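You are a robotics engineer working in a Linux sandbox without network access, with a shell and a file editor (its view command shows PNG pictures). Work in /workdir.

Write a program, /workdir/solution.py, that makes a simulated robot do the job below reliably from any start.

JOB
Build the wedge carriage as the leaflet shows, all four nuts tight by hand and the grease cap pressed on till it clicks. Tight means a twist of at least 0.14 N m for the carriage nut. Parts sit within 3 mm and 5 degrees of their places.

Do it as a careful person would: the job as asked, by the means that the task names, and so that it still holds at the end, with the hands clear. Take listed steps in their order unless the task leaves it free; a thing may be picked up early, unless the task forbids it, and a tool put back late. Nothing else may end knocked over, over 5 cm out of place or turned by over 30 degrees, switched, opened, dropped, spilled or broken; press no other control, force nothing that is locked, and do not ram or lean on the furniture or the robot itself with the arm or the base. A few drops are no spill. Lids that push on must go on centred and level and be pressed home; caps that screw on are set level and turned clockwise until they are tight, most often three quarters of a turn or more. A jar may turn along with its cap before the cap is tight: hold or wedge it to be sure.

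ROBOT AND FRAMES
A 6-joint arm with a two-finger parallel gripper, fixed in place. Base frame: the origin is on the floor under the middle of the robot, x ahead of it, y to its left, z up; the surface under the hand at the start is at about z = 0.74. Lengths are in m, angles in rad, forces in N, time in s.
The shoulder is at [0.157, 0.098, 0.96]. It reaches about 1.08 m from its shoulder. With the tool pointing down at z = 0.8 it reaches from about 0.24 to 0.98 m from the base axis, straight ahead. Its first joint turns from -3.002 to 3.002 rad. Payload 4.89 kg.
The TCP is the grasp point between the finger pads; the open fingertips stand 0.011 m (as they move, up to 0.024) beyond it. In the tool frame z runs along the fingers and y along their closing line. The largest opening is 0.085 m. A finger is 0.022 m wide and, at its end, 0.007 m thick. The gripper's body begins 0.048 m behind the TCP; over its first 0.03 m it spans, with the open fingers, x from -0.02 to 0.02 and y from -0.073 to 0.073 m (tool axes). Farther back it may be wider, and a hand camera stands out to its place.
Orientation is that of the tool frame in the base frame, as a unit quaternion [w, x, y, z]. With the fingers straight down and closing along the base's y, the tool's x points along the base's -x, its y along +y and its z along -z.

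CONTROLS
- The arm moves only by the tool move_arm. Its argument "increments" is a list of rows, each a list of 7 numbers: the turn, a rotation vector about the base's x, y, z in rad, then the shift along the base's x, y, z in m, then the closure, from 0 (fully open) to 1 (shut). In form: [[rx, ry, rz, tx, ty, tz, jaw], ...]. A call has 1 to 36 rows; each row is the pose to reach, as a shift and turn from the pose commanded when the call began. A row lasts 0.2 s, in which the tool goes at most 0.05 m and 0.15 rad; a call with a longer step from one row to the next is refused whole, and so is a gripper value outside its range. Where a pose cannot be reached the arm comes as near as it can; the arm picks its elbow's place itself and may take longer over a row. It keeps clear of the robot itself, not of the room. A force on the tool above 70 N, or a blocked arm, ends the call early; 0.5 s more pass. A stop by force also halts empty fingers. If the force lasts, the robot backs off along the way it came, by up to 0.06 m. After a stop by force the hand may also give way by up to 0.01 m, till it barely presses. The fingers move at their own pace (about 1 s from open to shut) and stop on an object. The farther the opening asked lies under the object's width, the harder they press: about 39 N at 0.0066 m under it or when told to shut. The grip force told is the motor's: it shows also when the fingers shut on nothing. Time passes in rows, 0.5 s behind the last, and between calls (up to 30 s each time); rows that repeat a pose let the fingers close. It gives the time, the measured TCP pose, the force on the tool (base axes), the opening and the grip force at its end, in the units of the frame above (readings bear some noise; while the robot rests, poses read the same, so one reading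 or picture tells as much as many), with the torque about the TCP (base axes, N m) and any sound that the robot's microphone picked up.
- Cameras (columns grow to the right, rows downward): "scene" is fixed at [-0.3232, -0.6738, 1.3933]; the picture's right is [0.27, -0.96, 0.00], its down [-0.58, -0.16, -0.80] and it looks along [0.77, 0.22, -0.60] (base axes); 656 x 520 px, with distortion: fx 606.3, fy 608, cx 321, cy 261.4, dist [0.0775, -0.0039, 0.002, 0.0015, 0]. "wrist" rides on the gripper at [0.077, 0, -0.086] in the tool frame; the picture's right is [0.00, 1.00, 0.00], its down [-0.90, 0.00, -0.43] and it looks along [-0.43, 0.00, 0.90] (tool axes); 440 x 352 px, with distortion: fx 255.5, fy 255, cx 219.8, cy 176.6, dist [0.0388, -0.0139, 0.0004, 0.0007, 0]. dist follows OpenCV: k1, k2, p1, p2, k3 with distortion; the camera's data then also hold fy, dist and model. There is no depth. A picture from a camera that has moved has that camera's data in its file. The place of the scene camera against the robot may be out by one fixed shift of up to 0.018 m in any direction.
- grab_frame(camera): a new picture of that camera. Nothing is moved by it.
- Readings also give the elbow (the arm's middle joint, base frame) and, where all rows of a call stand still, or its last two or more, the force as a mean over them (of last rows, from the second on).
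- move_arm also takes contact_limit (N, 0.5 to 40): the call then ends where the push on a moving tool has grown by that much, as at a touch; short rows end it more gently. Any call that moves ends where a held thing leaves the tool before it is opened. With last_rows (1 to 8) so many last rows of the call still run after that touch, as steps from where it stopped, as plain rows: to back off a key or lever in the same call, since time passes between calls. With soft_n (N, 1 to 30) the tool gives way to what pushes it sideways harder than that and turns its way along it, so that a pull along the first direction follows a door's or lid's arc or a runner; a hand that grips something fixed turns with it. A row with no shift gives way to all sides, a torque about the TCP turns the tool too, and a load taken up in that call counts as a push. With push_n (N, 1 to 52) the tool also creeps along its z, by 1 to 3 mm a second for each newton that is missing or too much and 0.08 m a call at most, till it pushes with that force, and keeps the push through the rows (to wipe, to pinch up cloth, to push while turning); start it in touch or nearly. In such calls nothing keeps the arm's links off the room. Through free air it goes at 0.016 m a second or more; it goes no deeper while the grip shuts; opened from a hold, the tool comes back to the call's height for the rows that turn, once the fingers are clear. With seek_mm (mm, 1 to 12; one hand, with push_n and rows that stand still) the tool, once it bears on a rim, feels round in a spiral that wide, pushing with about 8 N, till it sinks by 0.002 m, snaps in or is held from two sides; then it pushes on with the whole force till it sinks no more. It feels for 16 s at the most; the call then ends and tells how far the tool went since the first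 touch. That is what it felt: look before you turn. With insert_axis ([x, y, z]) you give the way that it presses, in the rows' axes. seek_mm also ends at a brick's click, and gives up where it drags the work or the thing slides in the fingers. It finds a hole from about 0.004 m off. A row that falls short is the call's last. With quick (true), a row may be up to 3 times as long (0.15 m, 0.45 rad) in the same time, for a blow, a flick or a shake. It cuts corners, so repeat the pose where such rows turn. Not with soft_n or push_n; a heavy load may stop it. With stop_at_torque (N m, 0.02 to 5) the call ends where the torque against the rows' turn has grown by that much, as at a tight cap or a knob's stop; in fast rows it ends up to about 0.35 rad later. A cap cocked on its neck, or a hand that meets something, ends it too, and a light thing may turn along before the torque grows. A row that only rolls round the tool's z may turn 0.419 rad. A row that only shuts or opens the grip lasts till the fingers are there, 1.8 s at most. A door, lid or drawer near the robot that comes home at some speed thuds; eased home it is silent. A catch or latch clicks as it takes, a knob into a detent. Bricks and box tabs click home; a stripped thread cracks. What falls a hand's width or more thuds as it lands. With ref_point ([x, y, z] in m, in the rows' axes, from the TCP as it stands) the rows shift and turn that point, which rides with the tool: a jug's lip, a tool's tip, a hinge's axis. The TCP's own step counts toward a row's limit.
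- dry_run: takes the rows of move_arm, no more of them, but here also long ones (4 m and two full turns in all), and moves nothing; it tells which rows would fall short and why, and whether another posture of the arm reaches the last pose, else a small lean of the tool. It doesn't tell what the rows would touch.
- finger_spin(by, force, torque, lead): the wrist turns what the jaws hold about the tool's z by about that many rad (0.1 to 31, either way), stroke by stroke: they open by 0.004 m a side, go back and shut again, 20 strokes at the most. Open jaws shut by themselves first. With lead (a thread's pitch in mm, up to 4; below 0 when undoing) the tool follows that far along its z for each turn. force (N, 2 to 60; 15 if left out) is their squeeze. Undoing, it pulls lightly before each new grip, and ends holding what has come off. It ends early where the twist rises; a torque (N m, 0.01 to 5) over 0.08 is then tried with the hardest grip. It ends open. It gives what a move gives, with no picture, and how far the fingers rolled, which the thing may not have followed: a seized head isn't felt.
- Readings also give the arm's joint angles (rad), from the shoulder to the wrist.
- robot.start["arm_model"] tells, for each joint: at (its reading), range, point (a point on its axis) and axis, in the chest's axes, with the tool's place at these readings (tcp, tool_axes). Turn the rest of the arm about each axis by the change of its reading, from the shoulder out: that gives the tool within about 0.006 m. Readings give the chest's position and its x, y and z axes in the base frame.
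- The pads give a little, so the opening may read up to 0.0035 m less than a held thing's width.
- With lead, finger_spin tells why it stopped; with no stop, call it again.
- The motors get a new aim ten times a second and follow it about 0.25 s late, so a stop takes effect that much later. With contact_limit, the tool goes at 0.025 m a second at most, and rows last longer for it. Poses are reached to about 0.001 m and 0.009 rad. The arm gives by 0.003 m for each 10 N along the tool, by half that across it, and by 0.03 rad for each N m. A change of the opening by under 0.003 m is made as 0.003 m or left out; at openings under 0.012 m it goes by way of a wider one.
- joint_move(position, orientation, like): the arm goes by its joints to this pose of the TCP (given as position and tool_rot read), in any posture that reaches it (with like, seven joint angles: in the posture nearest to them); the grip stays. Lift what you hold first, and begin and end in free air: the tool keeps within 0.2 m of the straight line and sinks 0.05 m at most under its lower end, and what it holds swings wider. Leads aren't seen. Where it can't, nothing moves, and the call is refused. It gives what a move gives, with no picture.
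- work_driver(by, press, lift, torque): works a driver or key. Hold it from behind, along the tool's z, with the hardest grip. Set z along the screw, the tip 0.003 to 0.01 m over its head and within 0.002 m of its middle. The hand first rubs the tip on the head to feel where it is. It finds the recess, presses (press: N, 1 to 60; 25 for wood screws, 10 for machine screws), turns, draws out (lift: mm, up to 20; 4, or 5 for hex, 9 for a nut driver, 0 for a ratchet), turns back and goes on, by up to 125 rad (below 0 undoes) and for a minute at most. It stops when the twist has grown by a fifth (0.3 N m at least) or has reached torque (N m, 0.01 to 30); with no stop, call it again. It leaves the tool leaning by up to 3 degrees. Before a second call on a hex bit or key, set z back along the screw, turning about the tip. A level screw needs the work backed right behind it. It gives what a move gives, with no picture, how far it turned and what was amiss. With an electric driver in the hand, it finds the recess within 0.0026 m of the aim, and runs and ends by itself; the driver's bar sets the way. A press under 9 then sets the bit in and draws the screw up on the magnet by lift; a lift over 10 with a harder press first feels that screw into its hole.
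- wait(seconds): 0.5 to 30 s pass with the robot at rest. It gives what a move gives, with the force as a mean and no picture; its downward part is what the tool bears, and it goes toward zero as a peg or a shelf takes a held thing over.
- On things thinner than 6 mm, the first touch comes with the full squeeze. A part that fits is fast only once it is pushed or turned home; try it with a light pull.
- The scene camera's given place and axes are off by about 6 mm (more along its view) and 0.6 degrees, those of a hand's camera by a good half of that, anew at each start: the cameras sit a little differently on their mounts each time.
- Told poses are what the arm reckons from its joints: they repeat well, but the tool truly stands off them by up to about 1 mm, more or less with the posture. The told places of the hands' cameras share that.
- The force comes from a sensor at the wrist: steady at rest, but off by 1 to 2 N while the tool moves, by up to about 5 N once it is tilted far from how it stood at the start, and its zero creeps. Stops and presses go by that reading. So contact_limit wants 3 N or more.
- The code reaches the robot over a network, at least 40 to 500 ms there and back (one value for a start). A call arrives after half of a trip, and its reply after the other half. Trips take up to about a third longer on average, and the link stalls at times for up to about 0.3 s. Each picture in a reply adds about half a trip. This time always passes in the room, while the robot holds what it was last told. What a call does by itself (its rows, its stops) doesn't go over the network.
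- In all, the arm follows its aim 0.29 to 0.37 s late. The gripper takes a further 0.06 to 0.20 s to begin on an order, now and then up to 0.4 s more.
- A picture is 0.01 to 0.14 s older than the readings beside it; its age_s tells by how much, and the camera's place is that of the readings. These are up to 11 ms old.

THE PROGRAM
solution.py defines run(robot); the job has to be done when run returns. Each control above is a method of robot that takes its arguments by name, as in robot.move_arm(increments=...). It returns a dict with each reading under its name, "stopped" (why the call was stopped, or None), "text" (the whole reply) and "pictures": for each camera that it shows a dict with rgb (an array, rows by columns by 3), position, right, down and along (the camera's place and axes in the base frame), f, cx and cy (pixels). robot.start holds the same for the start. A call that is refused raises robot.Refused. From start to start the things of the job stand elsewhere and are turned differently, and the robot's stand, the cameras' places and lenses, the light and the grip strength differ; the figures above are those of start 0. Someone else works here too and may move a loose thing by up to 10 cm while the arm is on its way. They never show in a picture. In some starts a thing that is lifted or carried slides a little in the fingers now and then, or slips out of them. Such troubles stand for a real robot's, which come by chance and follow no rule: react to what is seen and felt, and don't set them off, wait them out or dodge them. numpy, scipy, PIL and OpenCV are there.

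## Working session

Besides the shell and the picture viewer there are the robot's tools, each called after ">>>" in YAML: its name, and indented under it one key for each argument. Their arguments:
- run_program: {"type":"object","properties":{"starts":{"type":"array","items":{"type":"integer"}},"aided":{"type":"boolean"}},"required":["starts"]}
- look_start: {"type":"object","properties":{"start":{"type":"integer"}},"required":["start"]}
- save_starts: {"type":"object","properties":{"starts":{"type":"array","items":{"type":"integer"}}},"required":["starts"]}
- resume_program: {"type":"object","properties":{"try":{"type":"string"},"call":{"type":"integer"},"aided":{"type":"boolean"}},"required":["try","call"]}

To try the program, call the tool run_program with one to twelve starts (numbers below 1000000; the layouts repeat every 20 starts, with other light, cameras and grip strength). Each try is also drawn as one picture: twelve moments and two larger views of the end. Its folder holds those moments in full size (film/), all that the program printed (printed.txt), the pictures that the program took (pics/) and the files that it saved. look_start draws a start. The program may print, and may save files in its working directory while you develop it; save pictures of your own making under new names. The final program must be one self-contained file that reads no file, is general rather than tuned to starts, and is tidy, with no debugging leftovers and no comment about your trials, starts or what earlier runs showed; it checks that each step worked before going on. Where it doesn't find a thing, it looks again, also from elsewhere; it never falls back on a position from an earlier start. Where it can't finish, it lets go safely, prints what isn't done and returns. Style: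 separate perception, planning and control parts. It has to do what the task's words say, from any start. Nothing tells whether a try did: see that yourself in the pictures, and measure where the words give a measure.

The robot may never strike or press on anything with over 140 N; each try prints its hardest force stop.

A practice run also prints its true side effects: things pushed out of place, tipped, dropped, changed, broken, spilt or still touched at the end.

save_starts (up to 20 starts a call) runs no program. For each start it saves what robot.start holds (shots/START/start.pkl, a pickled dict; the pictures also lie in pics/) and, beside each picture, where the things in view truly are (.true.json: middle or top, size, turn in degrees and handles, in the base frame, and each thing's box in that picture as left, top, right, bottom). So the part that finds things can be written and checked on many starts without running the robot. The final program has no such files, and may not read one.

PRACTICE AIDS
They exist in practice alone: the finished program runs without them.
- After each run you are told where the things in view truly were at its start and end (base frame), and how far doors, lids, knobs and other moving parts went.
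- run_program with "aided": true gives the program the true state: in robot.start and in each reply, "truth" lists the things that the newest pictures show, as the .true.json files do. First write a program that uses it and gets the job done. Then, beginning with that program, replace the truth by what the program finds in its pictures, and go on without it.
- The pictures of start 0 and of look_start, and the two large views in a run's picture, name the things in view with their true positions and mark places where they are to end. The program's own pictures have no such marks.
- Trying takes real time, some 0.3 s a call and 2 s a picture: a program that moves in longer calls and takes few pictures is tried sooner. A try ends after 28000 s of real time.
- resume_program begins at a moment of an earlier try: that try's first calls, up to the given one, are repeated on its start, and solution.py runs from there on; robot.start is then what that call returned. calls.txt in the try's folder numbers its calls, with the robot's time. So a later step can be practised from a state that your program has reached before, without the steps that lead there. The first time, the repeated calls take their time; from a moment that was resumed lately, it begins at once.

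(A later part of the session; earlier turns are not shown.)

```bash
cd /workdir && cat src/f_job.py
```

```text
# ======================================================================================
# The job
# ======================================================================================

HIGH_Z, SURVEY_Z = BENCH_Z + 0.3, BENCH_Z + 0.21
SQUEEZE = 7 * MM
SURE = 2.0              # the worth of the part that the robot is working with
PRESS_FORCE, NUT_TORQUE, NUT_LEAD = 50, 0.25, 1.5
SEARCH = np.array([(0, 0), (0, 0), (0.7, 0), (-0.7, 0), (0, 0.7), (0, -0.7),
                   (1, 1), (-1, -1), (1, -1), (-1, 1), (0, 1.8), (0, -1.8)]) * MM


class Job:
    def __init__(self, robot):
        self.arm = Arm(robot)
        self.layout = Layout()
        self.reference = None       # the held part as the camera last showed it
        self.trail = None           # where the part in work was, if the robot has lost track of it
        self.tried = []             # the places from which a part was to be taken for the slot in work

    # ---- moving and looking -----------------------------------------------------------

    def obstacles(self):
        return Obstacles(self.layout.solids())

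    def travel(self, goal):
        arm = self.arm
        stopped = arm.follow(route(arm.aim, goal, arm.opening, self.obstacles(), arm.held))
        if not stopped and not arm.is_at(goal):
            stopped = arm.go(goal)
        if stopped:
            raise Setback(f"the arm was stopped on its way: {stopped}")

    def rise(self):
        arm = self.arm
        arm.go(raised(arm.aim, arm.opening, arm.held), 0.015)

    def look_from(self, poses):
        pictures = []
        for pose in poses:
            if not self.arm.held:
                self.arm.opening = FULL_OPENING
            with contextlib.suppress(Short):
                self.travel(pose)
            picture = self.arm.look()
            pictures.append(picture.without([self.arm.held.at(picture.tool).corners] if self.arm.held else []))
        return pictures

    def look_at(self, place, distance, turns=(-1.2, 0, 1.2)):
        views = views_of(place, turns, distance, self.obstacles())
        if views and posture(self.arm.aim).roll < 0:
            views.reverse()
        return self.look_from(views)

    def clear_views(self, poses):
        obstacles = self.obstacles()
        return [pose for pose in poses if room(obstacles, pose, FULL_OPENING) > 0.02]

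    # ---- getting to know the bench ----------------------------------------------------

    def find_plate(self):
        """Looks down from high up, to one side and the other, till the plate shows."""
        self.arm.go(shifted(self.arm.aim, UP * max(0.0, HIGH_Z - self.arm.aim[2, 3])))
        first = outward(self.arm.aim[:3, 3])
        toward = -np.sign(first + 0.6)
        for distance, step in itertools.product((0.5, 0.7), (0, 1, 2, -1, 3, -2, 4)):
            direction = first + 0.4 * toward * step
            pictures = self.look_from([make_pose(polar(distance, direction, HIGH_Z), tool_axes(direction))])
            self.layout.plate = Sight(pictures, polar(distance, direction, 0), 0.45, 0.0015).plate()
            if self.layout.plate:
                return
        raise Setback("the carriage plate wasn't found")

    def find_leaflet(self):
        """It stands tall, so it is looked for from over its top."""
        layout, pictures = self.layout, []
        direction = outward(layout.plate.middle)
        for distance, spread, turned, least in ((0.8, 0.4, 1.57, 0.5), (0.66, -0.7, 0.0, 0.4), (0.8, 0.9, -1.57, 0.25)):
            pictures += self.look_from(filter(reachable, sweep(distance, direction, spread, HIGH_Z, turned)))
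            layout.leaflet = likest([Sight(pictures, polar(0.8, direction, 0), 0.6, 0.0015).leaflet(), layout.leaflet])
            if layout.leaflet and layout.leaflet.worth > least:
                return
        raise Setback("the leaflet wasn't found")

    def calibrate(self):
        plate = self.layout.plate
        pictures = self.look_from(self.clear_views(calibration_views(plate)))
        mount, pose, match = fit_mount(plate.pose, pictures)
        note("calibrated", len(pictures), mount[:3, 3], pose[:3, 3], bearing(pose[:, 0]) / DEG, round(match, 2))  #dev
        if match < 0.6:
            raise Setback("the pictures of the plate don't agree")
        self.arm.mount, plate.pose = mount, flat_pose(*pose[:2, 3], BENCH_Z, bearing(pose[:, 0]))

    def gauge(self):
        """Touches the plate, so that heights on it are known as the arm reads them."""
        arm, plate = self.arm, self.layout.plate
        tool = make_pose(carry(plate.pose, (0, 0, PLATE_TOP + finger_reach(0))), tool_axes(outward(plate.middle)))
        arm.opening = 0.0
        self.travel(shifted(tool, 0.06 * UP))
        if arm.feel(shifted(tool, 6 * MM * UP), 5, 5 * MM) or not arm.feel(shifted(tool, -4 * MM * UP)):
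            raise Setback("the plate's top isn't at the height that the pictures show")
        plate.pose[2, 3] += (arm.pose - tool)[2, 3]
        note("gauged", plate.pose[2, 3])  #dev
        self.rise()

    def survey(self, other_way=False):
        direction, turned = outward(self.layout.plate.middle), -1.57 if other_way else 1.57
        poses = sweep(0.55, direction, 1.1, SURVEY_Z, turned)
        for pose in sweep(0.8, direction, -0.9, SURVEY_Z, -turned):
            poses += self.clear_views([pose, shifted(pose, (HIGH_Z - SURVEY_Z) * UP)])[:1]
        pictures = self.look_from(self.clear_views(poses))
        Sight(pictures, polar(0.55, direction, 0), 0.72, 0.0015).take_stock(self.layout)

    def check_plate(self, picture):
        """Whether the plate still is where it was; if not, it is found again."""
        layout, plate = self.layout, self.layout.plate
        covers = [thing.corners for thing in layout.fitted + [self.arm.held.at(picture.tool)]]
        fit = fit_shape(PLATE.faces, plate.pose, [picture.without(covers)], (0.002, 0.002, 0, 0, 0, 0.01), (4, 2, 1.5))
        note("   plate", np.round(difference(fit.pose, plate.pose)[[0, 1, 5]] * 1000, 2), round(fit.match, 2), fit.points)  #dev
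        if fit.points < 40 or fit.match > 0.4 and apart(fit.pose[:, 3], plate.pose[:, 3]) < 1.5 * MM:
            return True
        pictures = self.look_at(plate.middle, 0.19)
        found = Sight(pictures, plate.middle, 0.35, 0.0015).plate() or plate
        fit = fit_shape(PLATE.faces, found.pose, pictures, (0.004, 0.004, 0.001, 0, 0, 0.03))
        note("   plate again", np.round(difference(fit.pose, plate.pose)[[0, 1, 5]] * 1000, 2), round(fit.match, 2), fit.points)  #dev
        if fit.match < 0.4:
            raise Setback("the plate isn't where it was")
        plate.pose = flat_pose(*fit.pose[:2, 3], plate.pose[2, 3], bearing(fit.pose[:, 0]))
        return False

    # ---- finding a part ---------------------------------------------------------------

    def search(self, slot, place, guess=None):
        """Parts for a slot that new pictures show: close round a guess, or else widely round a place."""
        kind, seat = slot.kind, self.layout.plate.pose @ slot.pose
        place = place if guess else np.r_[place[:2], BENCH_Z]
        distance, half, cell = (0.19, 0.22, 0.0012) if not guess else \
            (0.08, 0.11, 0.0007) if kind.is_bar else (0.06, 0.055, 0.0007)
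        hints = [guess] if guess else []
        if apart(place, seat[:, 3]) < half / 2:
            hints += [Thing(kind, shifted(seat, height * UP)) for height in (0, slot.short)]
        found = Sight(self.look_at(place, distance), place, half, cell).find(kind, self.layout, hints)
        note("  search", kind.name, distance, brief(found), truth_of(kind, place, half))  #dev
        return [thing for thing in found[:3] if thing.worth > 0.4]

    def guesses(self, slot):
        """Whatever may be a loose part for this slot: what is known, then what more looking turns up."""
        kind, layout = slot.kind, self.layout
        if self.trail is not None:
            for place in search_places(layout, self.trail)[:6]:
                yield from self.search(slot, place)
        for surveys in range(3):
            if surveys:
                self.survey(other_way=surveys == 1)
            for guess in layout.known(kind):
                layout.loose.remove(guess)
                yield guess
                yield from self.search(slot, guess.middle)
        for place in search_places(layout, layout.plate.middle):
            yield from self.search(slot, place)

    def locate(self, slot):
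        """A loose part for this slot, seen from close by.

        A find that led nowhere is trusted less each time; the longer the search, the fainter a likeness will do.
        """
        for count, guess in enumerate(self.guesses(slot)):
            for thing in self.search(slot, guess.middle, guess):
                if thing.worth - 0.04 * self.tries_at(thing) > max(0.55 - 0.012 * count, 0.45):
                    thing.worth = SURE
                    self.layout.loose.append(thing)
                    self.trail, self.tried = None, self.tried + [thing.middle]
                    return thing
        self.tried = []
        raise Missing(f"no {slot.kind.name} was found")

    def tries_at(self, thing):
        return sum(apart(thing.middle, place) < 0.01 for place in self.tried)

    # ---- taking it --------------------------------------------------------------------

    def close_on(self, thing, grasp):
        """Puts the fingers round a part and shuts them; gives the part in the tool's frame."""
        arm = self.arm
        clear = grasp.before(thing.corners[:, 2].max() + 8 * MM - lowest(grasp.tool, grasp.opening))
        self.layout.shunned.append(grasp.tool)
        arm.opening = grasp.opening
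        self.travel(raised(clear, grasp.opening))
        arm.grip(grasp.opening)
        if not arm.feel(clear, 6, 5 * MM):
            arm.feel(grasp.before(-3 * MM), 4) if grasp.skims else arm.feel(grasp.tool, 6, 3 * MM)
        note("  reached", np.round(difference(arm.pose, grasp.tool) * 1000, 1), arm.force, "skims", grasp.skims, "opening", grasp.opening)  #dev
        if (arm.pose - grasp.tool)[2, 3] > 2.5 * MM:
            raise Setback(f"the fingers met something beside the {thing.kind.name}")
        arm.grip(max(grasp.width - SQUEEZE, 0.0))
        held = thing.at(inverse(arm.pose))
        if thing.kind.is_bar and abs(held.pose[1, 1]) > 0.9:
            held.pose = squared(held.pose)
        held.pose[1, 3] -= held.middle[1]
        return held

    def pick(self, thing, grasp, square=False):
        arm = self.arm
        held = self.close_on(thing, grasp)
        sound = -4.5 * MM < arm.width - grasp.width < 2.5 * MM
        note("  closed", arm.width, "of", grasp.width)  #dev
        if sound and square:
            picture = arm.look()
            self.reference = held_fit(held, picture)
            shift = image_shift(held, self.reference.pose, picture)
            sound = self.reference.match > 0.4 and shift < 5
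            note("  picked", thing.kind.name, "w", arm.width, "at", np.round(thing.at(inverse(arm.pose)).middle * 1000, 2), "fit", np.round(difference(self.reference.pose, held.pose) * 1000, 1), round(self.reference.match, 2), self.reference.points, "shift", round(shift, 1))  #dev
        if not sound:
            arm.grip(grasp.opening)
            raise Setback(f"the {thing.kind.name} isn't between the fingers as it should be")
        self.layout.loose.remove(thing)
        arm.held = held
        self.rise()

    def check_slide(self, picture):
        """Whether the held part still sits as it did. A bar's new pose is taken over."""
        held, before = self.arm.held, Thing(self.arm.held.kind, self.reference.pose)
        fit = slid_fit(before, picture)
        shift = image_shift(before, fit.pose, picture)
        note("   slide", np.round(difference(fit.pose, before.pose) * 1000, 1), round(fit.match, 2), "shift", round(shift, 1))  #dev
        if fit.match < 0.45 if held.kind.is_bar else fit.match > 0.6 and shift > 3:
            raise Setback(f"the {held.kind.name} has shifted in the fingers")
        if shift < 1.5 or not held.kind.is_bar:
            return True
        held.pose, self.reference = fit.pose @ inverse(before.pose) @ held.pose, fit
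        return False

    def let_go(self):
        arm = self.arm
        arm.held = None
        arm.grip(arm.width + RELEASE)
        arm.go(shifted(arm.aim, -0.02 * arm.aim[:3, 2]), 0.01)
        self.rise()

    def set_down(self, landing):
        arm = self.arm
        self.layout.shunned.append(landing)
        self.travel(raised(landing, arm.opening, arm.held))
        if not arm.feel(shifted(landing, 12 * MM * UP), 5, 5 * MM):
            arm.feel(landing)
        note("  set down", np.round(difference(arm.pose, landing) * 1000, 1), arm.force, brief([arm.held.at(arm.pose)]))  #dev
        self.layout.loose.append(Thing(arm.held.kind, arm.pose @ arm.held.pose, SURE))
        self.let_go()

    def drag(self, thing, start, end):
        arm, stroke = self.arm, (end - start)[:3, 3]
        self.layout.shunned.append(start)
        arm.opening = 0.0
        self.travel(raised(start, 0.0))
        arm.grip(0.0)
        if arm.feel(shifted(start, 6 * MM * UP), 5, 5 * MM) or not arm.feel(shifted(start, -5 * MM * UP), 4):
            raise Setback(f"the {thing.kind.name}'s top isn't where it seems to be")
        arm.follow([shifted(arm.aim, -UP * (16 if thing.kind.is_bar else 6) / STIFFNESS)] * 3)
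        arm.go(shifted(arm.aim, stroke), 4 * MM, contact_limit=15)
        note("  dragged", np.round((arm.aim - start)[:3, 3] * 1000), "of", np.round(stroke * 1000), arm.force)  #dev
        thing.pose = shifted(thing.pose, (arm.aim - start)[:3, 3] * (1, 1, 0))
        self.rise()

    def put_right(self, thing):
        """Leaves a part that can't be taken squarely in a better place or attitude."""
        layout = self.layout
        drag_first = (thing.upright and thing.kind is not DOWEL) != (self.tries_at(thing) % 3 == 0)
        for plan_for in (dragging, regrasp) if drag_first else (regrasp, dragging):
            plan = plan_for(thing, layout)
            note("  rearrange", thing.kind.name, plan_for.__name__, plan and (describe(thing, *plan) if plan_for is regrasp else (plan[0][:3, 3], (plan[1] - plan[0])[:3, 3])))  #dev
            if plan and plan_for is dragging:
                return self.drag(thing, *plan)
            if plan:
                self.pick(thing, plan[0])
                return self.set_down(plan[1])
        thing.worth, layout.shunned = 0.0, []
        raise Setback(f"the {thing.kind.name} can't be taken where it lies")

    def fetch(self, slot):
        """Takes a part for this slot squarely; if instead one is in a slot already, that slot is given."""
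        layout = self.layout
        for _ in range(8):
            thing = self.locate(slot)
            for other in layout.empty(slot.kind):
                if slot.kind is not NUT and lies_in(thing, other, layout):
                    layout.loose.remove(thing)
                    return other
            grasp = square_grasp(thing, slot, layout)
            if grasp and slot.kind is NUT and on_stud(thing, layout):
                self.unscrew(thing, grasp)
            elif grasp and (self.tries_at(thing) < 4 or not dragging(thing, layout)):
                return self.pick(thing, grasp, square=True)
            else:
                self.put_right(thing)
        raise Setback(f"the {slot.kind.name} couldn't be put right")

    # ---- putting it in ----------------------------------------------------------------

    def over_seat(self, slot):
        """How far the held part is over its seat."""
        return (self.arm.pose @ self.arm.held.pose - self.layout.plate.pose @ slot.pose)[2, 3]

    def line_up(self, slot, offset):
        """Brings the held part just over its mouth, and gives the tool's pose for its seat."""
        arm = self.arm
        for _ in range(4):
            seat = fitting(slot, arm.held, self.layout)
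            if seat is None:
                break
            seat = shifted(seat, self.layout.plate.pose[:3, :2] @ offset)
            over = shifted(seat, (slot.mouth - slot.seat + 5 * MM) * UP)
            if np.linalg.norm(difference(over, arm.aim)[[0, 1, 3, 4, 5]] * (1, 1, 0.1, 0.1, 0.1)) > 6 * MM:
                self.travel(raised(over, arm.opening, arm.held))
            touched = arm.feel(over, 5, 5 * MM)
            picture = arm.look()
            if self.check_slide(picture) and self.check_plate(picture) and not touched:
                return seat
            arm.rise(6 * MM)
        raise Setback(f"the {slot.kind.name} couldn't be lined up")

    def insert(self, slot):
        arm, kind = self.arm, slot.kind
        inside = slot.mouth - slot.seat - 3 * MM
        last = slot.short - (0 if kind in THIN else 2 * MM)
        for count, offset in enumerate(SEARCH if kind.is_bar else np.zeros((3, 2))):
            seat = self.line_up(slot, offset)
            goal = shifted(seat, last * UP)
            touched = arm.feel(shifted(seat, max(inside - MM, last) * UP), 4)
            note("   entering", np.round(offset * 1000, 1), touched, round(self.over_seat(slot) * 1000, 1), "inside", inside * 1000, arm.force)  #dev
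            if kind is NUT and touched:
                return
            if touched and not kind.is_bar and self.over_seat(slot) > inside:
                arm.push(12, seek_mm=2 + count)
                note("   sought", round(self.over_seat(slot) * 1000, 1), np.round(difference(arm.pose, seat) * 1000, 1))  #dev
                goal[:2, 3] = arm.aim[:2, 3]
            if self.over_seat(slot) < inside and (not kind.is_bar or self.check_slide(arm.look())):
                for force in (6, 10):
                    if self.over_seat(slot) > slot.short + MM:
                        arm.feel(goal, force, 3 * MM)
                note("   down", round(self.over_seat(slot) * 1000, 1), arm.force)  #dev
                if self.over_seat(slot) < max(slot.short + 3 * MM, inside - 0.01):
                    return
            arm.rise(inside + 0.011 - self.over_seat(slot))
        raise Setback(f"the {kind.name} didn't go in")

    def screw_on(self):
        arm = self.arm
        self.trail = arm.held.at(arm.pose).middle
        if not any(arm.spin(1, NUT_TORQUE, NUT_LEAD) for _ in range(5)):
            raise Setback("the nut didn't get tight")
        if arm.width < NUT.width + 5 * MM:
            raise Setback("the nut came off its stud")

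    def unscrew(self, nut, grasp):
        """Takes a nut off its stud and leaves it on the bench."""
        arm = self.arm
        held = self.close_on(nut, grasp)
        for _ in range(4):
            arm.spin(-1, 3 * NUT_TORQUE, NUT_LEAD)
            if arm.width < NUT.width + 3 * MM:
                break
        else:
            raise Setback("the nut didn't come off")
        self.layout.loose.remove(nut)
        arm.grip(NUT.width - SQUEEZE)
        arm.held = held
        self.free_hand()

    def proud(self, slot):
        """How far the part under the fingertips stands over its seat."""
        top = self.layout.plate.pose[2, 3] + slot.seat + slot.kind.height
        return self.arm.pose[2, 3] - finger_reach(self.arm.width) - top

    def seat(self, slot):
        """Feels whether the part is home, and presses a push fit there."""
        arm, kind = self.arm, slot.kind
        tool = pressing(slot, self.layout)
        if tool is None:
            raise Setback(f"the fingers can't get at the {kind.name}")
        arm.opening = kind.straddle
        self.travel(raised(tool, kind.straddle))
        arm.grip(kind.straddle)
        near = shifted(tool, (slot.short * (kind in PUSH_FITS) + 5 * MM) * UP)
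        touched = arm.feel(near, 5, 5 * MM) or arm.feel(shifted(tool, -5 * MM * UP))
        note("   touch", touched, round(self.proud(slot) * 1000, 2), arm.force)  #dev
        if touched and kind in PUSH_FITS and self.proud(slot) < slot.mouth - slot.seat - 2 * MM:
            for force in (PRESS_FORCE, PRESS_FORCE + 2):
                arm.push(force)
                note("   pressed", round(self.proud(slot) * 1000, 2), arm.force)  #dev
                if self.proud(slot) < 0.8 * MM:
                    break
        if not touched or abs(self.proud(slot)) > 1.2 * MM:
            raise Setback(f"the {kind.name} isn't home")

    def fill(self, slot):
        layout = self.layout
        slot = self.fetch(slot) or slot
        if self.arm.held:
            self.insert(slot)
            if slot.kind is NUT:
                self.screw_on()
            self.let_go()
        self.trail = carry(layout.plate.pose, slot.pose[:3, 3])
        self.seat(slot)
        layout.filled.append(slot)
        self.trail, self.tried, layout.shunned = None, [], []

    # ---- the whole of it --------------------------------------------------------------

    def free_hand(self):
        """Leaves the hand empty and up; what it holds goes on the bench."""
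        arm = self.arm
        self.rise()
        if arm.held:
            spots = free_spots(self.layout, arm.held, arm.pose[:3, 3])
            landing = setting_down(arm.held, arm.width, tipping(arm.held, arm.width), spots,
                                   self.layout.round_about(None))
            if landing is None:
                raise Setback(f"there is no free place for the {arm.held.kind.name}")
            self.set_down(landing)

    def persist(self, step, *arguments, tries=20):
        """Tries a step again and again, each time with the hand free; tells whether it worked."""
        while tries > 0:
            try:
                self.free_hand()
                step(*arguments)
                return True
            except (Setback, self.arm.robot.Refused, ValueError, cv2.error) as setback:
                print(setback)
                note("SETBACK", setback, "" if isinstance(setback, Setback) else traceback.format_exc())  #dev
                tries -= 10 if isinstance(setback, Missing) else 1
                if isinstance(setback, Slip):
                    self.trail = setback.part.middle
        return False

    def prepare(self):
        self.find_plate()
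        self.find_leaflet()
        self.calibrate()
        self.gauge()
        self.survey()

    def retire(self):
        self.arm.go(raised(self.arm.aim, self.arm.opening, level=TRAVEL_Z + 0.06))

    def build(self):
        """Fills the slots in the leaflet's order, as far as it can."""
        going = self.layout.bench or self.persist(self.prepare, tries=3)
        while going and self.layout.empty():
            checkpoint(self)  #dev
            going = self.persist(self.fill, self.layout.empty()[0])


def run(robot):
    job = Job(robot)
    restore(job)  #dev
    try:
        job.build()
    finally:
        job.persist(job.retire, tries=3)
    left = [slot.kind.name for slot in job.layout.empty()]
    print("Not done: " + ", ".join(left) if left else "The wedge carriage is built.")
```

```bash
cd /workdir && cat src/c_find.py src/e_arm.py
```

```text
# ---- finding things -------------------------------------------------------------------

class Layout:
    """What is known of the bench."""

    def __init__(self):
        self.plate = self.board = self.leaflet = None
        self.loose = []
        self.filled = []
        self.bench = None       # a top view that tells where the bench is
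        self.shunned = []       # the tool's poses that have been used for the slot in work

    @property
    def fitted(self):
        return [Thing(slot.kind, self.plate.pose @ slot.pose) for slot in self.filled]

    @property
    def fixtures(self):
        return [thing for thing in (self.plate, self.board, self.leaflet) if thing] + self.fitted

    def things(self, without=None):
        return [thing for thing in self.fixtures + self.loose if thing is not without]

    def solids(self, without=None):
        return [box(4, 4, BENCH_Z - 0.2, BENCH_Z)] + [solid for thing in self.things(without) for solid in thing.solids]

    def round_about(self, thing):
        """What is in the way when a thing is handled."""
        return Obstacles(self.solids(thing), self.shunned)

    def known(self, kind):
        """The loose parts of a kind, the likest and handiest first."""
        return sorted((thing for thing in self.loose if thing.kind is kind),
                      key=lambda thing: -thing.worth - 0.3 * thing.upright)

    def empty(self, *kinds):
        """The slots that are still to be filled, in their order; only those for some kinds, if any are named."""
        return [slot for slot in SLOTS if slot not in self.filled and (slot.kind in kinds or not kinds)]

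    def in_holes(self, points):
        """Whether points are down in one of the plate's empty holes and pockets."""
        points = carry(inverse(self.plate.pose), points)
        hollows = [slot.kind.body[-1].at(slot.pose) for slot in self.empty(PAD, DOWEL, BUSH)]
        near = np.min([np.ones(len(points))] + [hollow.distances(points) for hollow in hollows], 0) < 2 * MM
        return near & (points[:, 2] < PLATE_TOP - MM)

    def bears(self, places, level):
        """Whether a part can rest on this level at these places."""
        points = np.concatenate([places[..., :2], np.full_like(places[..., :1], BENCH_Z + 5 * MM)], -1)

        def over(thing, margin):
            if thing is None:
                return np.zeros(points.shape[:-1], bool)
            return np.min([solid.distances(points) for solid in thing.solids[:2]], 0) < margin

        if level == RACK_TOP:
            return over(self.board, 0) | (self.board is None)
        if level == BOARD_TOP:
            return over(self.board, 0.002)
        return ~(over(self.board, -0.004) | over(self.plate, -0.004) | over(self.leaflet, 0.003))


def overlaps(thing, others):
    return any(solid.distances(a.middle) < 1.5 * MM * (a.kind is b.kind)
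               for other in others for a, b in ((thing, other), (other, thing)) for solid in b.solids)


def alike(thing, other):
    return (np.linalg.norm(thing.middle - other.middle) < 2 * MM
            and abs(thing.tilt - other.tilt) < (2 if thing.kind.is_bar else 12) * DEG)


def likest(things):
    return max(filter(None, things), key=lambda thing: thing.worth, default=None)


def distinct(found, others):
    """The finds that aren't in the place of a better one or of another thing, the likest first."""
    kept = []
    for thing in sorted(found, key=lambda thing: -thing.worth):
        if not overlaps(thing, others + kept):
            kept.append(thing)
    return kept


class Sight:
    """Some pictures of an area of the bench, and what can be found in them."""

    def __init__(self, pictures, centre, half, cell):
        self.pictures, self.centre, self.half, self.cell = pictures, centre, half, cell
        self._views = {}

    def view(self, height, coarse=1):
        cell = self.cell * coarse
        key = round(height / (4 * cell)), coarse
        if key not in self._views:
            self._views[key] = TopView(self.pictures, self.centre, self.half, BENCH_Z + key[0] * 4 * cell, cell)
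        return self._views[key]

    def nearest(self, place, count):
        """The pictures that show a place best."""
        showing = [p for p in self.pictures if p.shows(p.project([place]))[0]]
        return sorted(showing, key=lambda p: np.linalg.norm(p.place - place))[:count]

    def plate(self):
        view, hulls = self.view(PLATE_TOP, 3), [face.corners for face in PLATE.faces[:2]]
        scores = functools.partial(view.contrast, hulls, "blue")
        for _, place, yaw in view.peaks(scores, np.arange(0, 360, 6) * DEG, 0.3, 0.1, 4):
            for picture in self.nearest(place, 3):
                fit = fit_shape(PLATE.faces, flat_pose(*place[:2], BENCH_Z, yaw), [picture],
                                (0.02, 0.02, 0.005, 0.01, 0.01, 0.1), (14, 9, 5, 3, 2))
                if fit.match > 0.6 and fit.seen > 0.5:
                    return Thing(PLATE, flat_pose(*fit.pose[:2, 3], BENCH_Z, bearing(fit.pose[:, 0])))
        return None

    def leaflet(self):
        """Told by its foot: a strip of paper with wood before it and at both ends."""
        view, yaws = self.view(0, 3), np.arange(0, 360, 4) * DEG
        strips = ([block(0.41, 0.012, 0, 0, 0, 0.01)], [block(0.41, 0.01, 0, 0, 0, -0.009)],
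                  [block(0.02, 0.02, 0, 0, x, 0.0) for x in (-0.235, 0.235)])

        def scores(yaw):
            paper, before, ends = [view.footprint(strip, yaw) == 0 for strip in strips]
            return view.mean("white", paper) * view.mean("wood", before) * view.mean("wood", ends)

        found = []
        for score, place, yaw in view.peaks(scores, yaws, 0.1, 0.03, 5):
            fit = fit_shape(LEAFLET.faces, flat_pose(*place[:2], BENCH_Z, yaw), self.nearest(place, 6),
                            (0.02, 0.02, 0, 0, 0, 0.1), (16, 10, 6, 3, 2))
            found.append(Thing(LEAFLET, fit.pose, (score + fit.match) / 2))
        return likest(found)

    def board(self, shims):
        """Told by a shim on its rack."""
        poses = [shim.pose @ inverse(flat_pose(*rack, RACK_TOP, yaw))
                 for shim in shims for rack in RACKS for yaw in (-np.pi / 2, np.pi / 2)]
        fits = [fit_shape(BOARD.faces, pose, self.nearest(pose[:3, 3], 6), (0.003, 0.003, 0.001, 0, 0, 0.02),
                          (3, 2, 1.5)) for pose in poses]
        best = max(fits, key=lambda fit: fit.match, default=None)
        return Thing(BOARD, best.pose) if best and best.match > 0.6 else None

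    def parts(self, kind, layout):
        """Whatever else looks like a part of this kind that rests on the bench or the board, the likest first."""
        others = [thing for thing in layout.things() if (thing.kind, kind) != (BOARD, WASHER)]
        found = []
        for tilt in (0.0, *kind.toppled):
            rest = resting(kind, tilt)
            hulls = [carry(rest, solid.corners) for solid in kind.body]
            lying = abs(rest[2, 2]) < 0.9
            yaws = np.arange(0, 180, 6 if kind.is_bar else 15) * DEG if kind.is_bar or lying else [0.0]
            height = np.vstack(hulls)[:, 2].max() * (0.7 if lying else 1)
            for level in [0.0, BOARD_TOP] + [RACK_TOP] * (kind in (SHIM, WASHER)):
                view = self.view(level + height, 2 if kind.is_bar else 1)
                allowed = cv2.resize(np.float32(layout.bears(view.places(3), level)), (view.size, view.size))
                peaks = view.peaks(lambda yaw: view.contrast(hulls, kind.colour, yaw) * allowed,
                                   yaws, 0.15, kind.width, 16)
                for score, place, yaw in peaks:
                    ground = flat_pose(*place[:2], BENCH_Z + level, yaw)
                    if not overlaps(Thing(kind, ground @ rest), others) and len(self.nearest(place, 2)) == 2:
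                        found.append(self._fitted(kind, ground, rest, self.nearest(place, 4), score))
        return distinct(found, others)

    @staticmethod
    def _fitted(kind, ground, rest, pictures, score):
        lying = abs(rest[2, 2]) < 0.9
        two_ways = kind is KEEPER or lying and kind is BUSH
        spread = (0.003, 0.003, 0.0007, 0, 0, 0.2 if kind.period or lying else 0)
        reaches = (6, 3, 1.5, 1.5) if kind.width > 0.025 or lying else (3, 2, 1.5)
        starts = [ground @ flat_pose(0, 0, 0, extra) @ rest
                  for extra in ((0, np.pi) if two_ways else (0, np.pi / 6) if kind is NUT else (0,))]
        fit = max((fit_shape(Thing(kind, rest).faces, start, pictures, spread, reaches) for start in starts),
                  key=lambda fit: fit.worth)
        off_level = (fit.pose - starts[0])[2, 3]
        worth = (0.8 * fit.worth + 0.2 * score) * np.interp(abs(off_level), (2 * MM, 5 * MM), (1, 0.6))
        return Thing(kind, shifted(fit.pose, -off_level * UP), worth)

    def strays(self, kind, layout, hints):
        """Whatever else looks like a part of this kind, however it lies, the likest first."""
        cloud = Cloud(kind, self.pictures, layout, self.centre, self.half, max(2.5 * self.cell, 1.5 * MM))
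        ground = Obstacles(layout.solids())

        def rated(thing):
            """Beside its edges, it counts whether a part is strange there, and whether it rests on something."""
            thing = settled(thing, ground, self.nearest(thing.middle, 4))
            filled = cloud.scores(thing.middle[None], thing.pose[:3, :3])[0]
            hovering = 0.0 if layout.in_holes(thing.skin).any() else ground.least(thing.skin)
            share = np.interp(filled, (0, 0.25), (0.5, 0.95))
            share *= np.interp(hovering / MM, (-6, -2, 2, 6), (0.6, 1, 1, 0.5))
            if any(alike(thing, hint) for hint in hints):
                share = max(share, np.interp(filled, (0, 0.1), (0.65, 0.95)))
            elif overlaps(thing, layout.things()[2:]):
                share = 0.0
            return Thing(kind, thing.pose, thing.worth * share)

        found = []
        for guesses in [cloud.guesses(seed) for seed in cloud.seeds(10)] + [[hint] for hint in hints]:
            if guesses[0].worth < 0.08 or len(self.nearest(guesses[0].middle, 2)) < 2:
                continue
            guesses += [guess.at(make_pose(-ground.drop(guess.skin) * UP)) for guess in guesses]
            if kind is KEEPER:
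                guesses += [Thing(kind, guess.pose @ flat_pose(0, 0, 0, np.pi)) for guess in guesses]
            pictures = self.nearest(guesses[0].middle, 4)
            if kind is BUSH:
                guesses += [by_its_bore(guess, pictures) for guess in guesses]
            rough = [freely_fitted(guess, pictures, (10, 6, 3) if kind.is_bar else (5, 3)) for guess in guesses]
            found += [rated(freely_fitted(guess, pictures, (5, 3, 3, 1.5, 1.5)))
                      for guess in sorted(rough, key=lambda thing: -thing.worth)[:4]]
        dice = np.random.default_rng(0)
        for best in distinct(found, [])[:2]:
            for _ in range(40):
                if 0.25 < best.worth < 0.78:
                    tried = freely_fitted(shaken(best, dice), self.nearest(best.middle, 4), (8, 5, 3, 1.5, 1.5))
                    best = likest([best, rated(tried)])
            found.append(best)
        return distinct(found, [])

    def openness(self, cap):
        """How much the pictures that show a cap's underside tell of a dark hole there."""
        total = 0.0
        for picture in self.pictures:
            sight = unit(cap.pose[:3, 3] - picture.place)
            across = unit(np.cross(sight, cap.pose[:3, 2]))
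            lines = np.linspace(-1, 1, 5)[:, None, None] * np.cross(sight, across)
            pixels = picture.project(cap.pose[:3, 3] + (lines + np.outer((-5, -1, 1, 5), across)) * MM)
            if sight @ cap.pose[:3, 2] > 0.15 and picture.shows(pixels).all():
                light = sample(picture.tone, pixels)[..., 2]
                total += min((light[:, [0, 3]].min(1) - light[:, 1:3].max(1)).max(), 0.4) - 0.1
        return total

    def find(self, kind, layout, hints):
        """Parts that rest as usual; unless one of them is beyond doubt, also those that lie anyhow."""
        self.pictures = [picture.among(layout.things()) for picture in self.pictures]
        found = self.parts(kind, layout)
        for stray in [] if found and found[0].worth > 0.8 else self.strays(kind, layout, hints):
            twins = [thing for thing in found if alike(thing, stray)]
            if twins:
                twins[0].worth = max(twins[0].worth, stray.worth)
            else:
                found.append(stray)
        if kind is CAP:
            found = [max(cap, cap.flipped(), key=self.openness) for cap in found]
        return distinct(found, [])

    def take_stock(self, layout):
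        """Enters in the layout what lies on the bench."""
        layout.bench = self.view(0, 3)
        layout.leaflet = likest([self.leaflet(), layout.leaflet])
        layout.loose = []
        for kind in (SHIM, KEEPER, PAD, SPACER, WASHER, BUSH, NUT, CAP, DOWEL):
            wanted = len(layout.empty(kind))
            if wanted:
                found = self.parts(kind, layout)
                note("  ", kind.name, " ".join(f"{'' if t.upright else 'L'}{t.worth:.2f}({t.middle[0]:.3f},{t.middle[1]:.3f},{t.middle[2]:.3f})" for t in found[:wanted + 2]))  #dev
                if kind is SHIM:
                    layout.board = self.board(found[:2]) or layout.board
                layout.loose += [thing for thing in found[:wanted] if thing.worth > 0.45]


def plain(faces):
    """The same faces for any background."""
    return [Face(face.corners, ANY, face.mark) for face in faces]


def shaken(thing, dice):
    """A part's pose changed at random, mostly in the ways that pictures leave in doubt."""
    shifts, turns = ((8, 3, 3), (0.4, 0.08, 0.05)) if thing.kind.is_bar else ((2, 2, 2), (0.4, 0.4, 0.4))
    change = dice.normal(0, [np.array(shifts) * MM, turns]) * dice.uniform(0.3, 1.5) @ thing.pose[:3, :3].T
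    return Thing(thing.kind, nudged(thing.pose, change.ravel(), thing.kind.height / 2 * UP))


def by_its_bore(guess, pictures):
    """A dark bore is found from farther off than a shiny outline."""
    bores, tilt = [face for face in guess.faces if face.cue == DARK], 0.3 * (abs(guess.pose[2, 2]) < 0.99)
    fit = fit_shape(bores, guess.pose, pictures, (0.006, 0.006, 0.006, tilt, tilt, tilt), (14, 7, 3))
    return Thing(guess.kind, fit.pose)


def freely_fitted(guess, pictures, reaches):
    """The part that fits the pictures near a guess; a round one that is nearly upright is taken as upright."""
    kind = guess.kind
    tilt = 0.2 if kind.is_bar or not guess.upright else 0.0
    faces = guess.faces if kind in (KEEPER, BUSH) else plain(guess.faces)
    fit = fit_shape(faces, guess.pose, pictures, (0.004, 0.004, 0.006, tilt, tilt, 0.2), reaches)
    thing = Thing(kind, fit.pose, fit.worth)
    thing = thing.flipped() if fit.pose[2, 2] < 0 and kind is not BUSH else thing
    if not kind.is_bar and thing.tilt < 8 * DEG:
        thing.pose = flat_pose(*thing.middle - kind.height / 2 * UP, bearing(thing.pose[:, 0]))
    return thing


def settled(thing, ground, pictures):
    """A part that lies nearly flat, laid flat on what is under it."""
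    flat = Thing(thing.kind, flat_pose(*thing.middle - thing.kind.height / 2 * UP, bearing(thing.pose[:, 0])))
    drop = ground.drop(flat.skin) if thing.tilt < 5 * DEG and abs(thing.pose[2, 0]) < 1.2 * DEG else np.inf
    if abs(drop) > 3 * MM:
        return thing
    start = shifted(flat.pose, -drop * UP)
    fit = fit_shape(plain(flat.faces), start, pictures, (0.002, 0.002, 0, 0, 0, 0.05), (3, 1.5))
    return Thing(thing.kind, fit.pose, thing.worth)


def held_fit(held, picture, reaches=(4, 2, 1.5, 1.5)):
    """Where a picture shows the part between the fingers. Only a bar shows how it is tilted."""
    picture, kind = picture.from_tool(), held.kind
    spread = (0.004, 0.0004, 0.004, 0.004, 0.06, 0.004)
    if not kind.is_bar:
        picture.free = np.ones_like(picture.free)
        spread = (0.003, 0.0004, 0.0005, 0, 0, 0.1 * (kind is NUT))
    return fit_shape(plain(kind.faces), held.pose, [picture], spread, reaches)


def slid_fit(held, picture):
    """The same for a part that may have slid far."""
    near = held_fit(held, picture)
    if near.match > 0.75:
        return near
    if held.kind.is_bar:
        far = [held_fit(held, picture, (20, 12, 6, 3, 1.5, 1.5))]
    else:
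        far = [held_fit(held.at(make_pose((by * MM, 0, 0))), picture) for by in (-6, -3, 3, 6)]
    best = max(far, key=lambda fit: fit.match)
    return best if best.match > max(near.match + 0.1, 0.6) else near


def image_shift(held, pose, picture):
    """By how many pixels a held part's corners move, on average, if it takes this pose."""
    corners, picture = held.kind.faces[0].corners, picture.from_tool()
    steps = picture.project(carry(pose, corners)) - picture.project(carry(held.pose, corners))
    return np.linalg.norm(steps, axis=1).mean() if held.kind.is_bar else np.linalg.norm(steps.mean(0))


# ======================================================================================
# Control
# ======================================================================================

STIFFNESS = 2600        # N/m, along the tool
TOLD_MOUNT = make_pose((0.077, 0, -0.0855), Rotation.from_matrix(
    np.array([[0, 1, 0], [-0.9026, 0, -0.4304], [-0.4304, 0, 0.9026]]).T).as_matrix())


class Setback(Exception):
    """A step didn't work."""


class Slip(Setback):
    def __init__(self, part):
        super().__init__(f"the {part.kind.name} has slipped out of the fingers")
        self.part = part


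class Short(Setback):
    """The arm can't get to a pose."""


class Missing(Setback):
    """A part isn't anywhere to be seen."""


class Arm:
    """The robot's controls, in terms of poses."""

    def __init__(self, robot):
        self.robot = robot
        self.reading = robot.start
        self.opening = self.width
        self.mount = TOLD_MOUNT
        self.aim = self.pose
        self.held = None        # the part between the fingers, in the tool's frame

    @property
    def pose(self):
        w, x, y, z = self.reading["tool_rot"]
        return make_pose(self.reading["position"], Rotation.from_quat([x, y, z, w]).as_matrix())

    @property
    def width(self):
        return self.reading["width"]

    @property
    def force(self):
        return np.array(self.reading["contact_force"])

    def follow(self, poses, **options):
        """Goes through poses; tells why it was stopped, if it was."""
        closure = float(np.clip(1 - self.opening / FULL_OPENING, 0, 1))
        for first in range(0, len(poses), 36):
            some, start = poses[first:first + 36], self.aim
            rows = [[*turn_of(pose[:3, :3] @ start[:3, :3].T).tolist(), *(pose - start)[:3, 3].tolist(), closure]
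                    for pose in some]
            self.reading = self.robot.move_arm(increments=rows, **options)
            self._track(start, some)
            note("     move", len(rows), options, self.reading["stopped"], "F", self.force, "w", self.width, "off", np.round(difference(self.pose, some[-1]) * 1000, 1), extra_text(self.reading))  #dev
            self._check_grip()
            if "out of reach" in self.reading["text"]:
                raise Short("the arm can't get there")
            if self.reading["stopped"]:
                break
        return self.reading["stopped"]

    def _check_grip(self):
        """The opening tells whether the part is still there, unless it is too thin for that."""
        gone = self.width < self.opening + 1.5 * MM if self.opening else "left the tool" in self.reading["text"]
        if self.held and gone:
            part, self.held = self.held.at(self.pose), None
            raise Slip(part)

    def _track(self, start, poses):
        """Keeps up with the pose that the robot counts the next move from."""
        self.aim = poses[-1]
        if self.reading["stopped"]:
            self.aim = min(poses, key=lambda pose: np.linalg.norm((pose - self.pose)[:3, 3])).copy()
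            self.aim[2, 3] = self.pose[2, 3]
        error = difference(self.pose, self.aim)
        if any(words in self.reading["text"] for words in ("is now the measured one", "out of reach")):
            self.aim = self.pose
        elif np.linalg.norm(error[:3]) > 2.5 * MM or np.linalg.norm(error[3:]) > 0.03:
            self.aim = shifted(self.pose, -UP * self.force[2] / STIFFNESS * (self.force[2] > 3))
        elif np.linalg.norm(self.force) < 8 and np.linalg.norm((start - self.aim)[:3, 3]) > 0.02:
            self.aim = nudged(self.aim, 0.3 * error)

    def go(self, pose, stride=0.045, **options):
        return self.follow(path(self.aim, pose, stride), **options)

    def feel(self, pose, force=5, stride=2 * MM):
        """Moves slowly till it is there or touches something; tells whether it touched."""
        return self.go(pose, stride, contact_limit=force) is not None

    def is_at(self, pose):
        return np.linalg.norm((self.pose - pose)[:3, 3]) < 2.5 * MM

    def rise(self, by):
        self.go(shifted(self.aim, by * UP), 0.01)

    def push(self, force, **options):
        self.follow([self.aim] * (2 if options else 15), push_n=force, **options)
        self.aim = shifted(self.pose, -UP * self.force[2] / STIFFNESS)

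    def grip(self, opening):
        self.opening = opening
        self.follow([self.aim])

    def spin(self, way, torque, lead):
        """Screws what is between the fingers on (1) or off (-1); tells whether it got tight."""
        self.reading = self.robot.finger_spin(by=31 * way, torque=torque, lead=lead * way)
        self.aim, self.opening, self.held = self.pose, self.width, None
        note("     spin", self.reading["stopped"], self.reading["fingers rolled"], "w", self.width, "z", self.pose[2, 3], extra_text(self.reading))  #dev
        return "twist at the wrist rose" in self.reading["text"]

    def look(self):
        shot = self.robot.grab_frame(camera="wrist")["pictures"]["wrist"]
        camera = Rotation.from_matrix(np.c_[shot["right"], shot["down"], shot["along"]]).as_matrix()
        tool = make_pose(self.reading["position"], camera @ TOLD_MOUNT[:3, :3].T)
        keep(shot, tool, self.mount, self.width)  #dev
        return Picture(shot, tool, self.mount, self.width)
```

```bash
cd /workdir && ls runs | tr '\n' ' '; cat src/z_dev.py
```

```text
# ---- dev only
import pickle, os, glob, time, traceback
np.set_printoptions(precision=4, suppress=True, linewidth=200)
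cv2.setNumThreads(1)
DEV = dict(pics=0, job=None, t0=time.time())
KINDS = {k.name: k for k in (PLATE, BOARD, LEAFLET, PAD, DOWEL, SHIM, SPACER, KEEPER, WASHER, NUT, BUSH, CAP)}
RESUME = os.environ.get("RESUME") or (open("/workdir/resume.txt").read().strip() if os.path.exists("/workdir/resume.txt") else "")


def note(*items):
    job = DEV["job"]
    if job is None:
        print(*items)
        return
    with open("notes.txt", "a") as f:
        print(f"[{job.arm.reading['time']:.0f}s p{DEV['pics']}]", *items, file=f)


def brief(F):
    return ' '.join(f"{t.worth:.2f}@{t.tilt/DEG:.0f}({t.middle[0]:.4f},{t.middle[1]:.4f},{t.middle[2]:.4f})" for t in F[:4])


def truth_of(kind, place, half):
    seen = {}
    for truth in DEV.get("truths", [])[-3:]:
        for t in (truth.get('things', []) if isinstance(truth, dict) else truth or []):
            at = t["centre"]
            if kind.name in t["name"] and apart(at, place) < 1.3 * half:
                seen[tuple(np.round(at, 3))] = f"({at[0]:.4f},{at[1]:.4f},{at[2]:.4f})@{t['tilt']}"
    return "TRUE " + " ".join(seen.values()) if DEV.get("truths") else ""


def describe(thing, grasp, landing):
    held = thing.at(inverse(grasp.tool))
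    return (f"w{grasp.width * 1000:.0f} open{grasp.opening * 1000:.0f} lean{np.arccos(-grasp.tool[2, 2]) / DEG:.0f} roll{np.arcsin(grasp.tool[2, 1]) / DEG:.0f} mid{np.round(held.middle * 1000)} "
            f"-> lean{np.arccos(-landing[2, 2]) / DEG:.0f} roll{np.arcsin(landing[2, 1]) / DEG:.0f} tilt{held.at(landing).tilt / DEG:.0f} low{(held.at(landing).corners[:, 2].min() - BENCH_Z) * 1000:.1f} at{np.round(landing[:2, 3], 3)}")


def extra_text(reading):
    skip = ('time', 'position', 'tool_rot', 'contact_force', 'moment', 'width', 'finger_force', 'joint', 'elbow', 'chest', 'truth', 'mean force', 'stopped', 'stops so far', 'fingers rolled', 'strokes')
    return [l for l in reading['text'].split('\n') if l and not l.startswith(skip)] or ''


def keep(shot, tool, mount, width):
    os.makedirs("kept", exist_ok=True)
    pickle.dump((shot, tool, mount, width), open(f"kept/{DEV['pics']}.pkl", "wb"))
    job = DEV["job"]
    if job and job.layout.bench:
        state = freeze(job)
        del state["bench"]
        state["truth"] = DEV.get("truths", [None])[-1]
        pickle.dump(state, open(f"kept/{DEV['pics']}.state", "wb"))
    DEV["pics"] += 1


def freeze(job):
    l, a = job.layout, job.arm
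    pack = lambda t: t and (t.kind.name, t.pose, t.worth)
    return dict(time=a.reading["time"], mount=a.mount, aim=a.aim, opening=a.opening, fixed=[pack(t) for t in (l.plate, l.board, l.leaflet)],
                loose=[pack(t) for t in l.loose], filled=[SLOTS.index(s) for s in l.filled], bench=l.bench.__dict__)


def thaw(state, l):
    unpack = lambda t: t and Thing(KINDS[t[0]], t[1], t[2])
    l.plate, l.board, l.leaflet = map(unpack, state["fixed"])
    l.loose, l.filled = list(map(unpack, state["loose"])), (SLOTS[:state["filled"]] if isinstance(state["filled"], int) else [SLOTS[i] for i in state["filled"]])
    l.bench = TopView.__new__(TopView)
    l.bench.__dict__ = state["bench"]
    return l


def checkpoint(job):
    n = SLOTS.index(job.layout.empty()[0])
    note(f"SLOT {n} {SLOTS[n].kind.name} real {time.time() - DEV['t0']:.0f} cpu {time.process_time():.0f}")
    pickle.dump(freeze(job), open(f"state{n}.pkl", "wb"))


def restore(job):
    DEV["job"] = job
    robot = job.arm.robot
    if "truth" in robot.start:
        class Spy:
            def __getattr__(self, name):
                return getattr(robot, name)

            def grab_frame(self, **kw):
                reply = robot.grab_frame(**kw)
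                DEV.setdefault("truths", []).append(reply.get("truth"))
                return reply
        job.arm.robot = Spy()
    if job.arm.robot.start["time"] > 1:
        states = [pickle.load(open(f, "rb")) for f in glob.glob(f"/workdir/{RESUME}/state*.pkl")]
        state = min(states, key=lambda s: abs(s["time"] - job.arm.robot.start["time"]))
        thaw(state, job.layout)
        job.arm.mount, job.arm.aim, job.arm.opening = state["mount"], state["aim"], state["opening"]
```

```bash
cd /workdir && cat x3.py; cat tmp/s1.py; cat tmp/ed.py; cat res.py; cat q.sh s.sh
```

```text
# ---- drop test harness
DROPS = {PAD: 0.7, DOWEL: 0.8, SHIM: 1.2, SPACER: 0.8, KEEPER: 0.7, WASHER: 0.8, NUT: 0.6, BUSH: 1.3, CAP: 1.3}
NUTS = 4


class Lost(Exception):
    pass


class DropJob(Job):
    def line_up(self, slot, offset):
        arm = self.arm
        left = self.drops.setdefault(slot, int(DROPS[slot.kind] + self.rng.random()))
        seat = fitting(slot, arm.held, self.layout)
        if left and seat is not None:
            self.drops[slot] -= 1
            goal = raised(shifted(seat, (slot.mouth - slot.seat + 5 * MM) * UP), arm.opening, arm.held)
            poses = route(arm.aim, goal, arm.opening, self.obstacles(), arm.held)
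            cut = int(self.rng.integers(1, len(poses)))
            arm.follow(poses[:cut])
            for _ in range(10):
                lean = self.rng.uniform(-1, 1, 3) * (0.9, 0.9, 0) * (self.rng.random() < 0.5)
                tilted = raised(make_pose(arm.aim[:3, 3], turn(lean) @ arm.aim[:3, :3]), arm.opening, arm.held)
                if np.linalg.norm(lean) < 1 and room(self.obstacles(), tilted, 0.05, arm.held) > 0.008:
                    self.travel(tilted)
                    break
            step = (poses[min(cut, len(poses) - 1)] - poses[cut - 1])[:3, 3] * (1, 1, 0)
            rows = [shifted(arm.aim, k * step * 0.6) for k in (1, 2, 3)]
            if min(room(self.obstacles(), row, 0.05, arm.held) for row in rows) < 0.005:
                rows = [arm.aim]
            part, arm.held = arm.held, None
            arm.opening = min(arm.width + 0.03, 0.085)
            arm.follow(rows)
            note("DROP", slot.kind.name, brief([part.at(arm.pose)]))
            self.scans = 0
            raise Slip(part.at(arm.pose))
        return super().line_up(slot, offset)

    def screw_on(self):
        self.screws += 1
        if self.screws == 2:
            self.let_go()
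            note("SPOIL nut left loose")
            raise Slip(Thing(NUT, self.layout.plate.pose @ self.layout.empty()[0].pose))
        super().screw_on()
        if self.screws == 4 and self.rng.random() < 0.5:
            note("SPOIL nut called not tight")
            raise Setback("spoilt")

    def search(self, slot, place, guess=None):
        self.scans += not guess
        if self.scans > 14:
            raise Lost()
        return super().search(slot, place, guess)

    def build(self):
        self.drops, self.scans, self.screws = {}, 0, 0
        self.rng = np.random.default_rng(int(self.arm.robot.start["pictures"]["wrist"]["rgb"].sum()) if self.arm.robot.start["time"] < 1 else 1)
        if not self.layout.bench:
            self.persist(self.prepare, tries=3)
        skipped = []
        while [slot for slot in self.layout.empty() if slot not in skipped]:
            slot = [slot for slot in self.layout.empty() if slot not in skipped][0]
            n = SLOTS.index(slot)
            self.scans = 0
            note(f"SLOT {n} {slot.kind.name} real {time.time() - DEV['t0']:.0f} cpu {time.process_time():.0f}")
            pickle.dump(freeze(self), open(f"state{n}.pkl", "wb"))
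            try:
                done = self.persist(self.fill, slot, tries=12)
            except Lost:
                done = False
            if not done:
                note("FAILED", n, slot.kind.name)
                print("FAILED", n, slot.kind.name)
                self.trail, self.tried, self.layout.shunned = None, [], []
                skipped += [slot] if slot.kind in (DOWEL, NUT, BUSH, CAP) else SLOTS[n:18]


def run(robot):
    import builtins
    globals()['print'] = lambda *a, **k: builtins.print(*a, **k) if k or a[0] == 'FAILED' else None
    job = DropJob(robot)
    restore(job)
    job.build()
    job.persist(job.retire, tries=3)
import sys; sys.path.insert(0,'/workdir')
from k import *
def scene(d,n):
    """pictures n-3..n-1 and the layout as it was"""
    st=pickle.load(open(f'{d}/kept/{n-1}.state','rb'))
    st['bench']=pickle.load(open(sorted(glob.glob(d+'/state*.pkl'))[0],'rb'))['bench']
    return [kept(d,i) for i in range(n-3,n)],thaw(st,Layout()),st
if __name__=='__main__':
  ims=[]
  for d,n in [(a.split(':')[0],int(a.split(':')[1])) for a in sys.argv[1:]]:
    P,l,st=scene(glob.glob('runs/'+d)[0],n)
    for p in P[:2]:
        ims+= [show(p,[],0.7,False), cv2.resize(cv2.cvtColor(np.uint8(255*strangeness(p,l.things())*p.free),cv2.COLOR_GRAY2BGR),None,fx=0.7,fy=0.7)]
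  cv2.imwrite('tmp/a.png',tile(ims,4))
def sub(f,a,b,n=1):
    s=open(f).read(); assert s.count(a)>=1,(f,a)
    if n==1: assert s.count(a)==1,(f,a,s.count(a))
    open(f,'w').write(s.replace(a,b))
def cut(f,a,b,new):
    """replaces from a up to (not including) b"""
    s=open(f).read(); assert s.count(a)==1,(f,a,s.count(a)); i=s.index(a); j=s.index(b,i+1) if b else len(s)
    open(f,'w').write(s[:i]+new+s[j:])
A,B,C,D,E_,F,Z=['/workdir/src/'+n+'.py' for n in 'a_parts b_see c_find d_plan e_arm f_job z_dev'.split()]
import sys,pickle
d,n=sys.argv[1].rstrip('/'),sys.argv[2]
t=pickle.load(open(f'{d}/state{n}.pkl','rb'))['time']
calls=[l.split() for l in open(f'{d}/calls.txt')]
c=min(calls,key=lambda c:abs(float(c[1])-t)+(0.3 if c[3]=='grab_frame' else 0))
open('/workdir/resume.txt','w').write(d); print(t,c)
#!/bin/bash
# q.sh run from to lines [width]
./s.sh $1 $2 $3 400 | grep -v "plate \[\|slide\|closed\| entering.*False\|down \S* \[" | sed -E 's/(wear|brass|grease|flanged) //; s/ (bar|pin)//; s/0\.([0-9]{3})[0-9]/.\1/g; s/the fingers/fingers/; s/ skims.*//' | head -$4 | cut -c1-${5:-170}
#!/bin/bash
# s.sh run from to [width] [all]: short notes between two robot times
awk -v a=$2 -v b=$3 '{t=substr($1,2)+0; if(t>=a&&t<=b)print}' /workdir/runs/$1*/notes.txt | { if [ -z "$5" ]; then grep -v "  move"; else cat; fi; } | sed -E 's/stopped in row/STOP/; s/the force on the tool changed by as much as was asked; the commanded pose now lies on the row.s line, as far along as the tool got//; s/ 0\.[0-3][0-9]@[0-9]+\([^)]*\)//g; s/np.float64//g; s/  +/ /g' | cut -c1-${4:-200}
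```

```bash
cd /workdir && python - <<'E'
import json,glob,numpy as np
for s in range(100,120):
    fs=glob.glob(f'shots/{s}/pics/*scene*.true.json')
    if not fs: print(s,'none'); continue
    t=json.load(open(fs[0]))
    th=t['things'] if isinstance(t,dict) else t
    out=[]
    for x in th:
        c=x.get('centre') or x.get('middle')
        if c is None: continue
        b=np.arctan2(c[1],c[0]-0.06); r=np.hypot(c[0]-.06,c[1])
        sw=b-np.arcsin(min(1,.1335/r))
        if sw<-1.8 or b>0.6: out.append(f"{x['name']}({c[0]:.3f},{c[1]:.3f}) sw{sw:.3f}")
    print(s,out)
E
ls shots | head -50
```

```text
100 none
101 none
102 none
103 none
104 none
105 none
106 none
107 none
108 none
109 none
110 none
111 none
112 none
113 none
114 none
115 none
116 none
117 none
118 none
119 none
0
1
10
11
12
13
14
15
16
17
18
19
2
3
4
5
6
7
8
9
```

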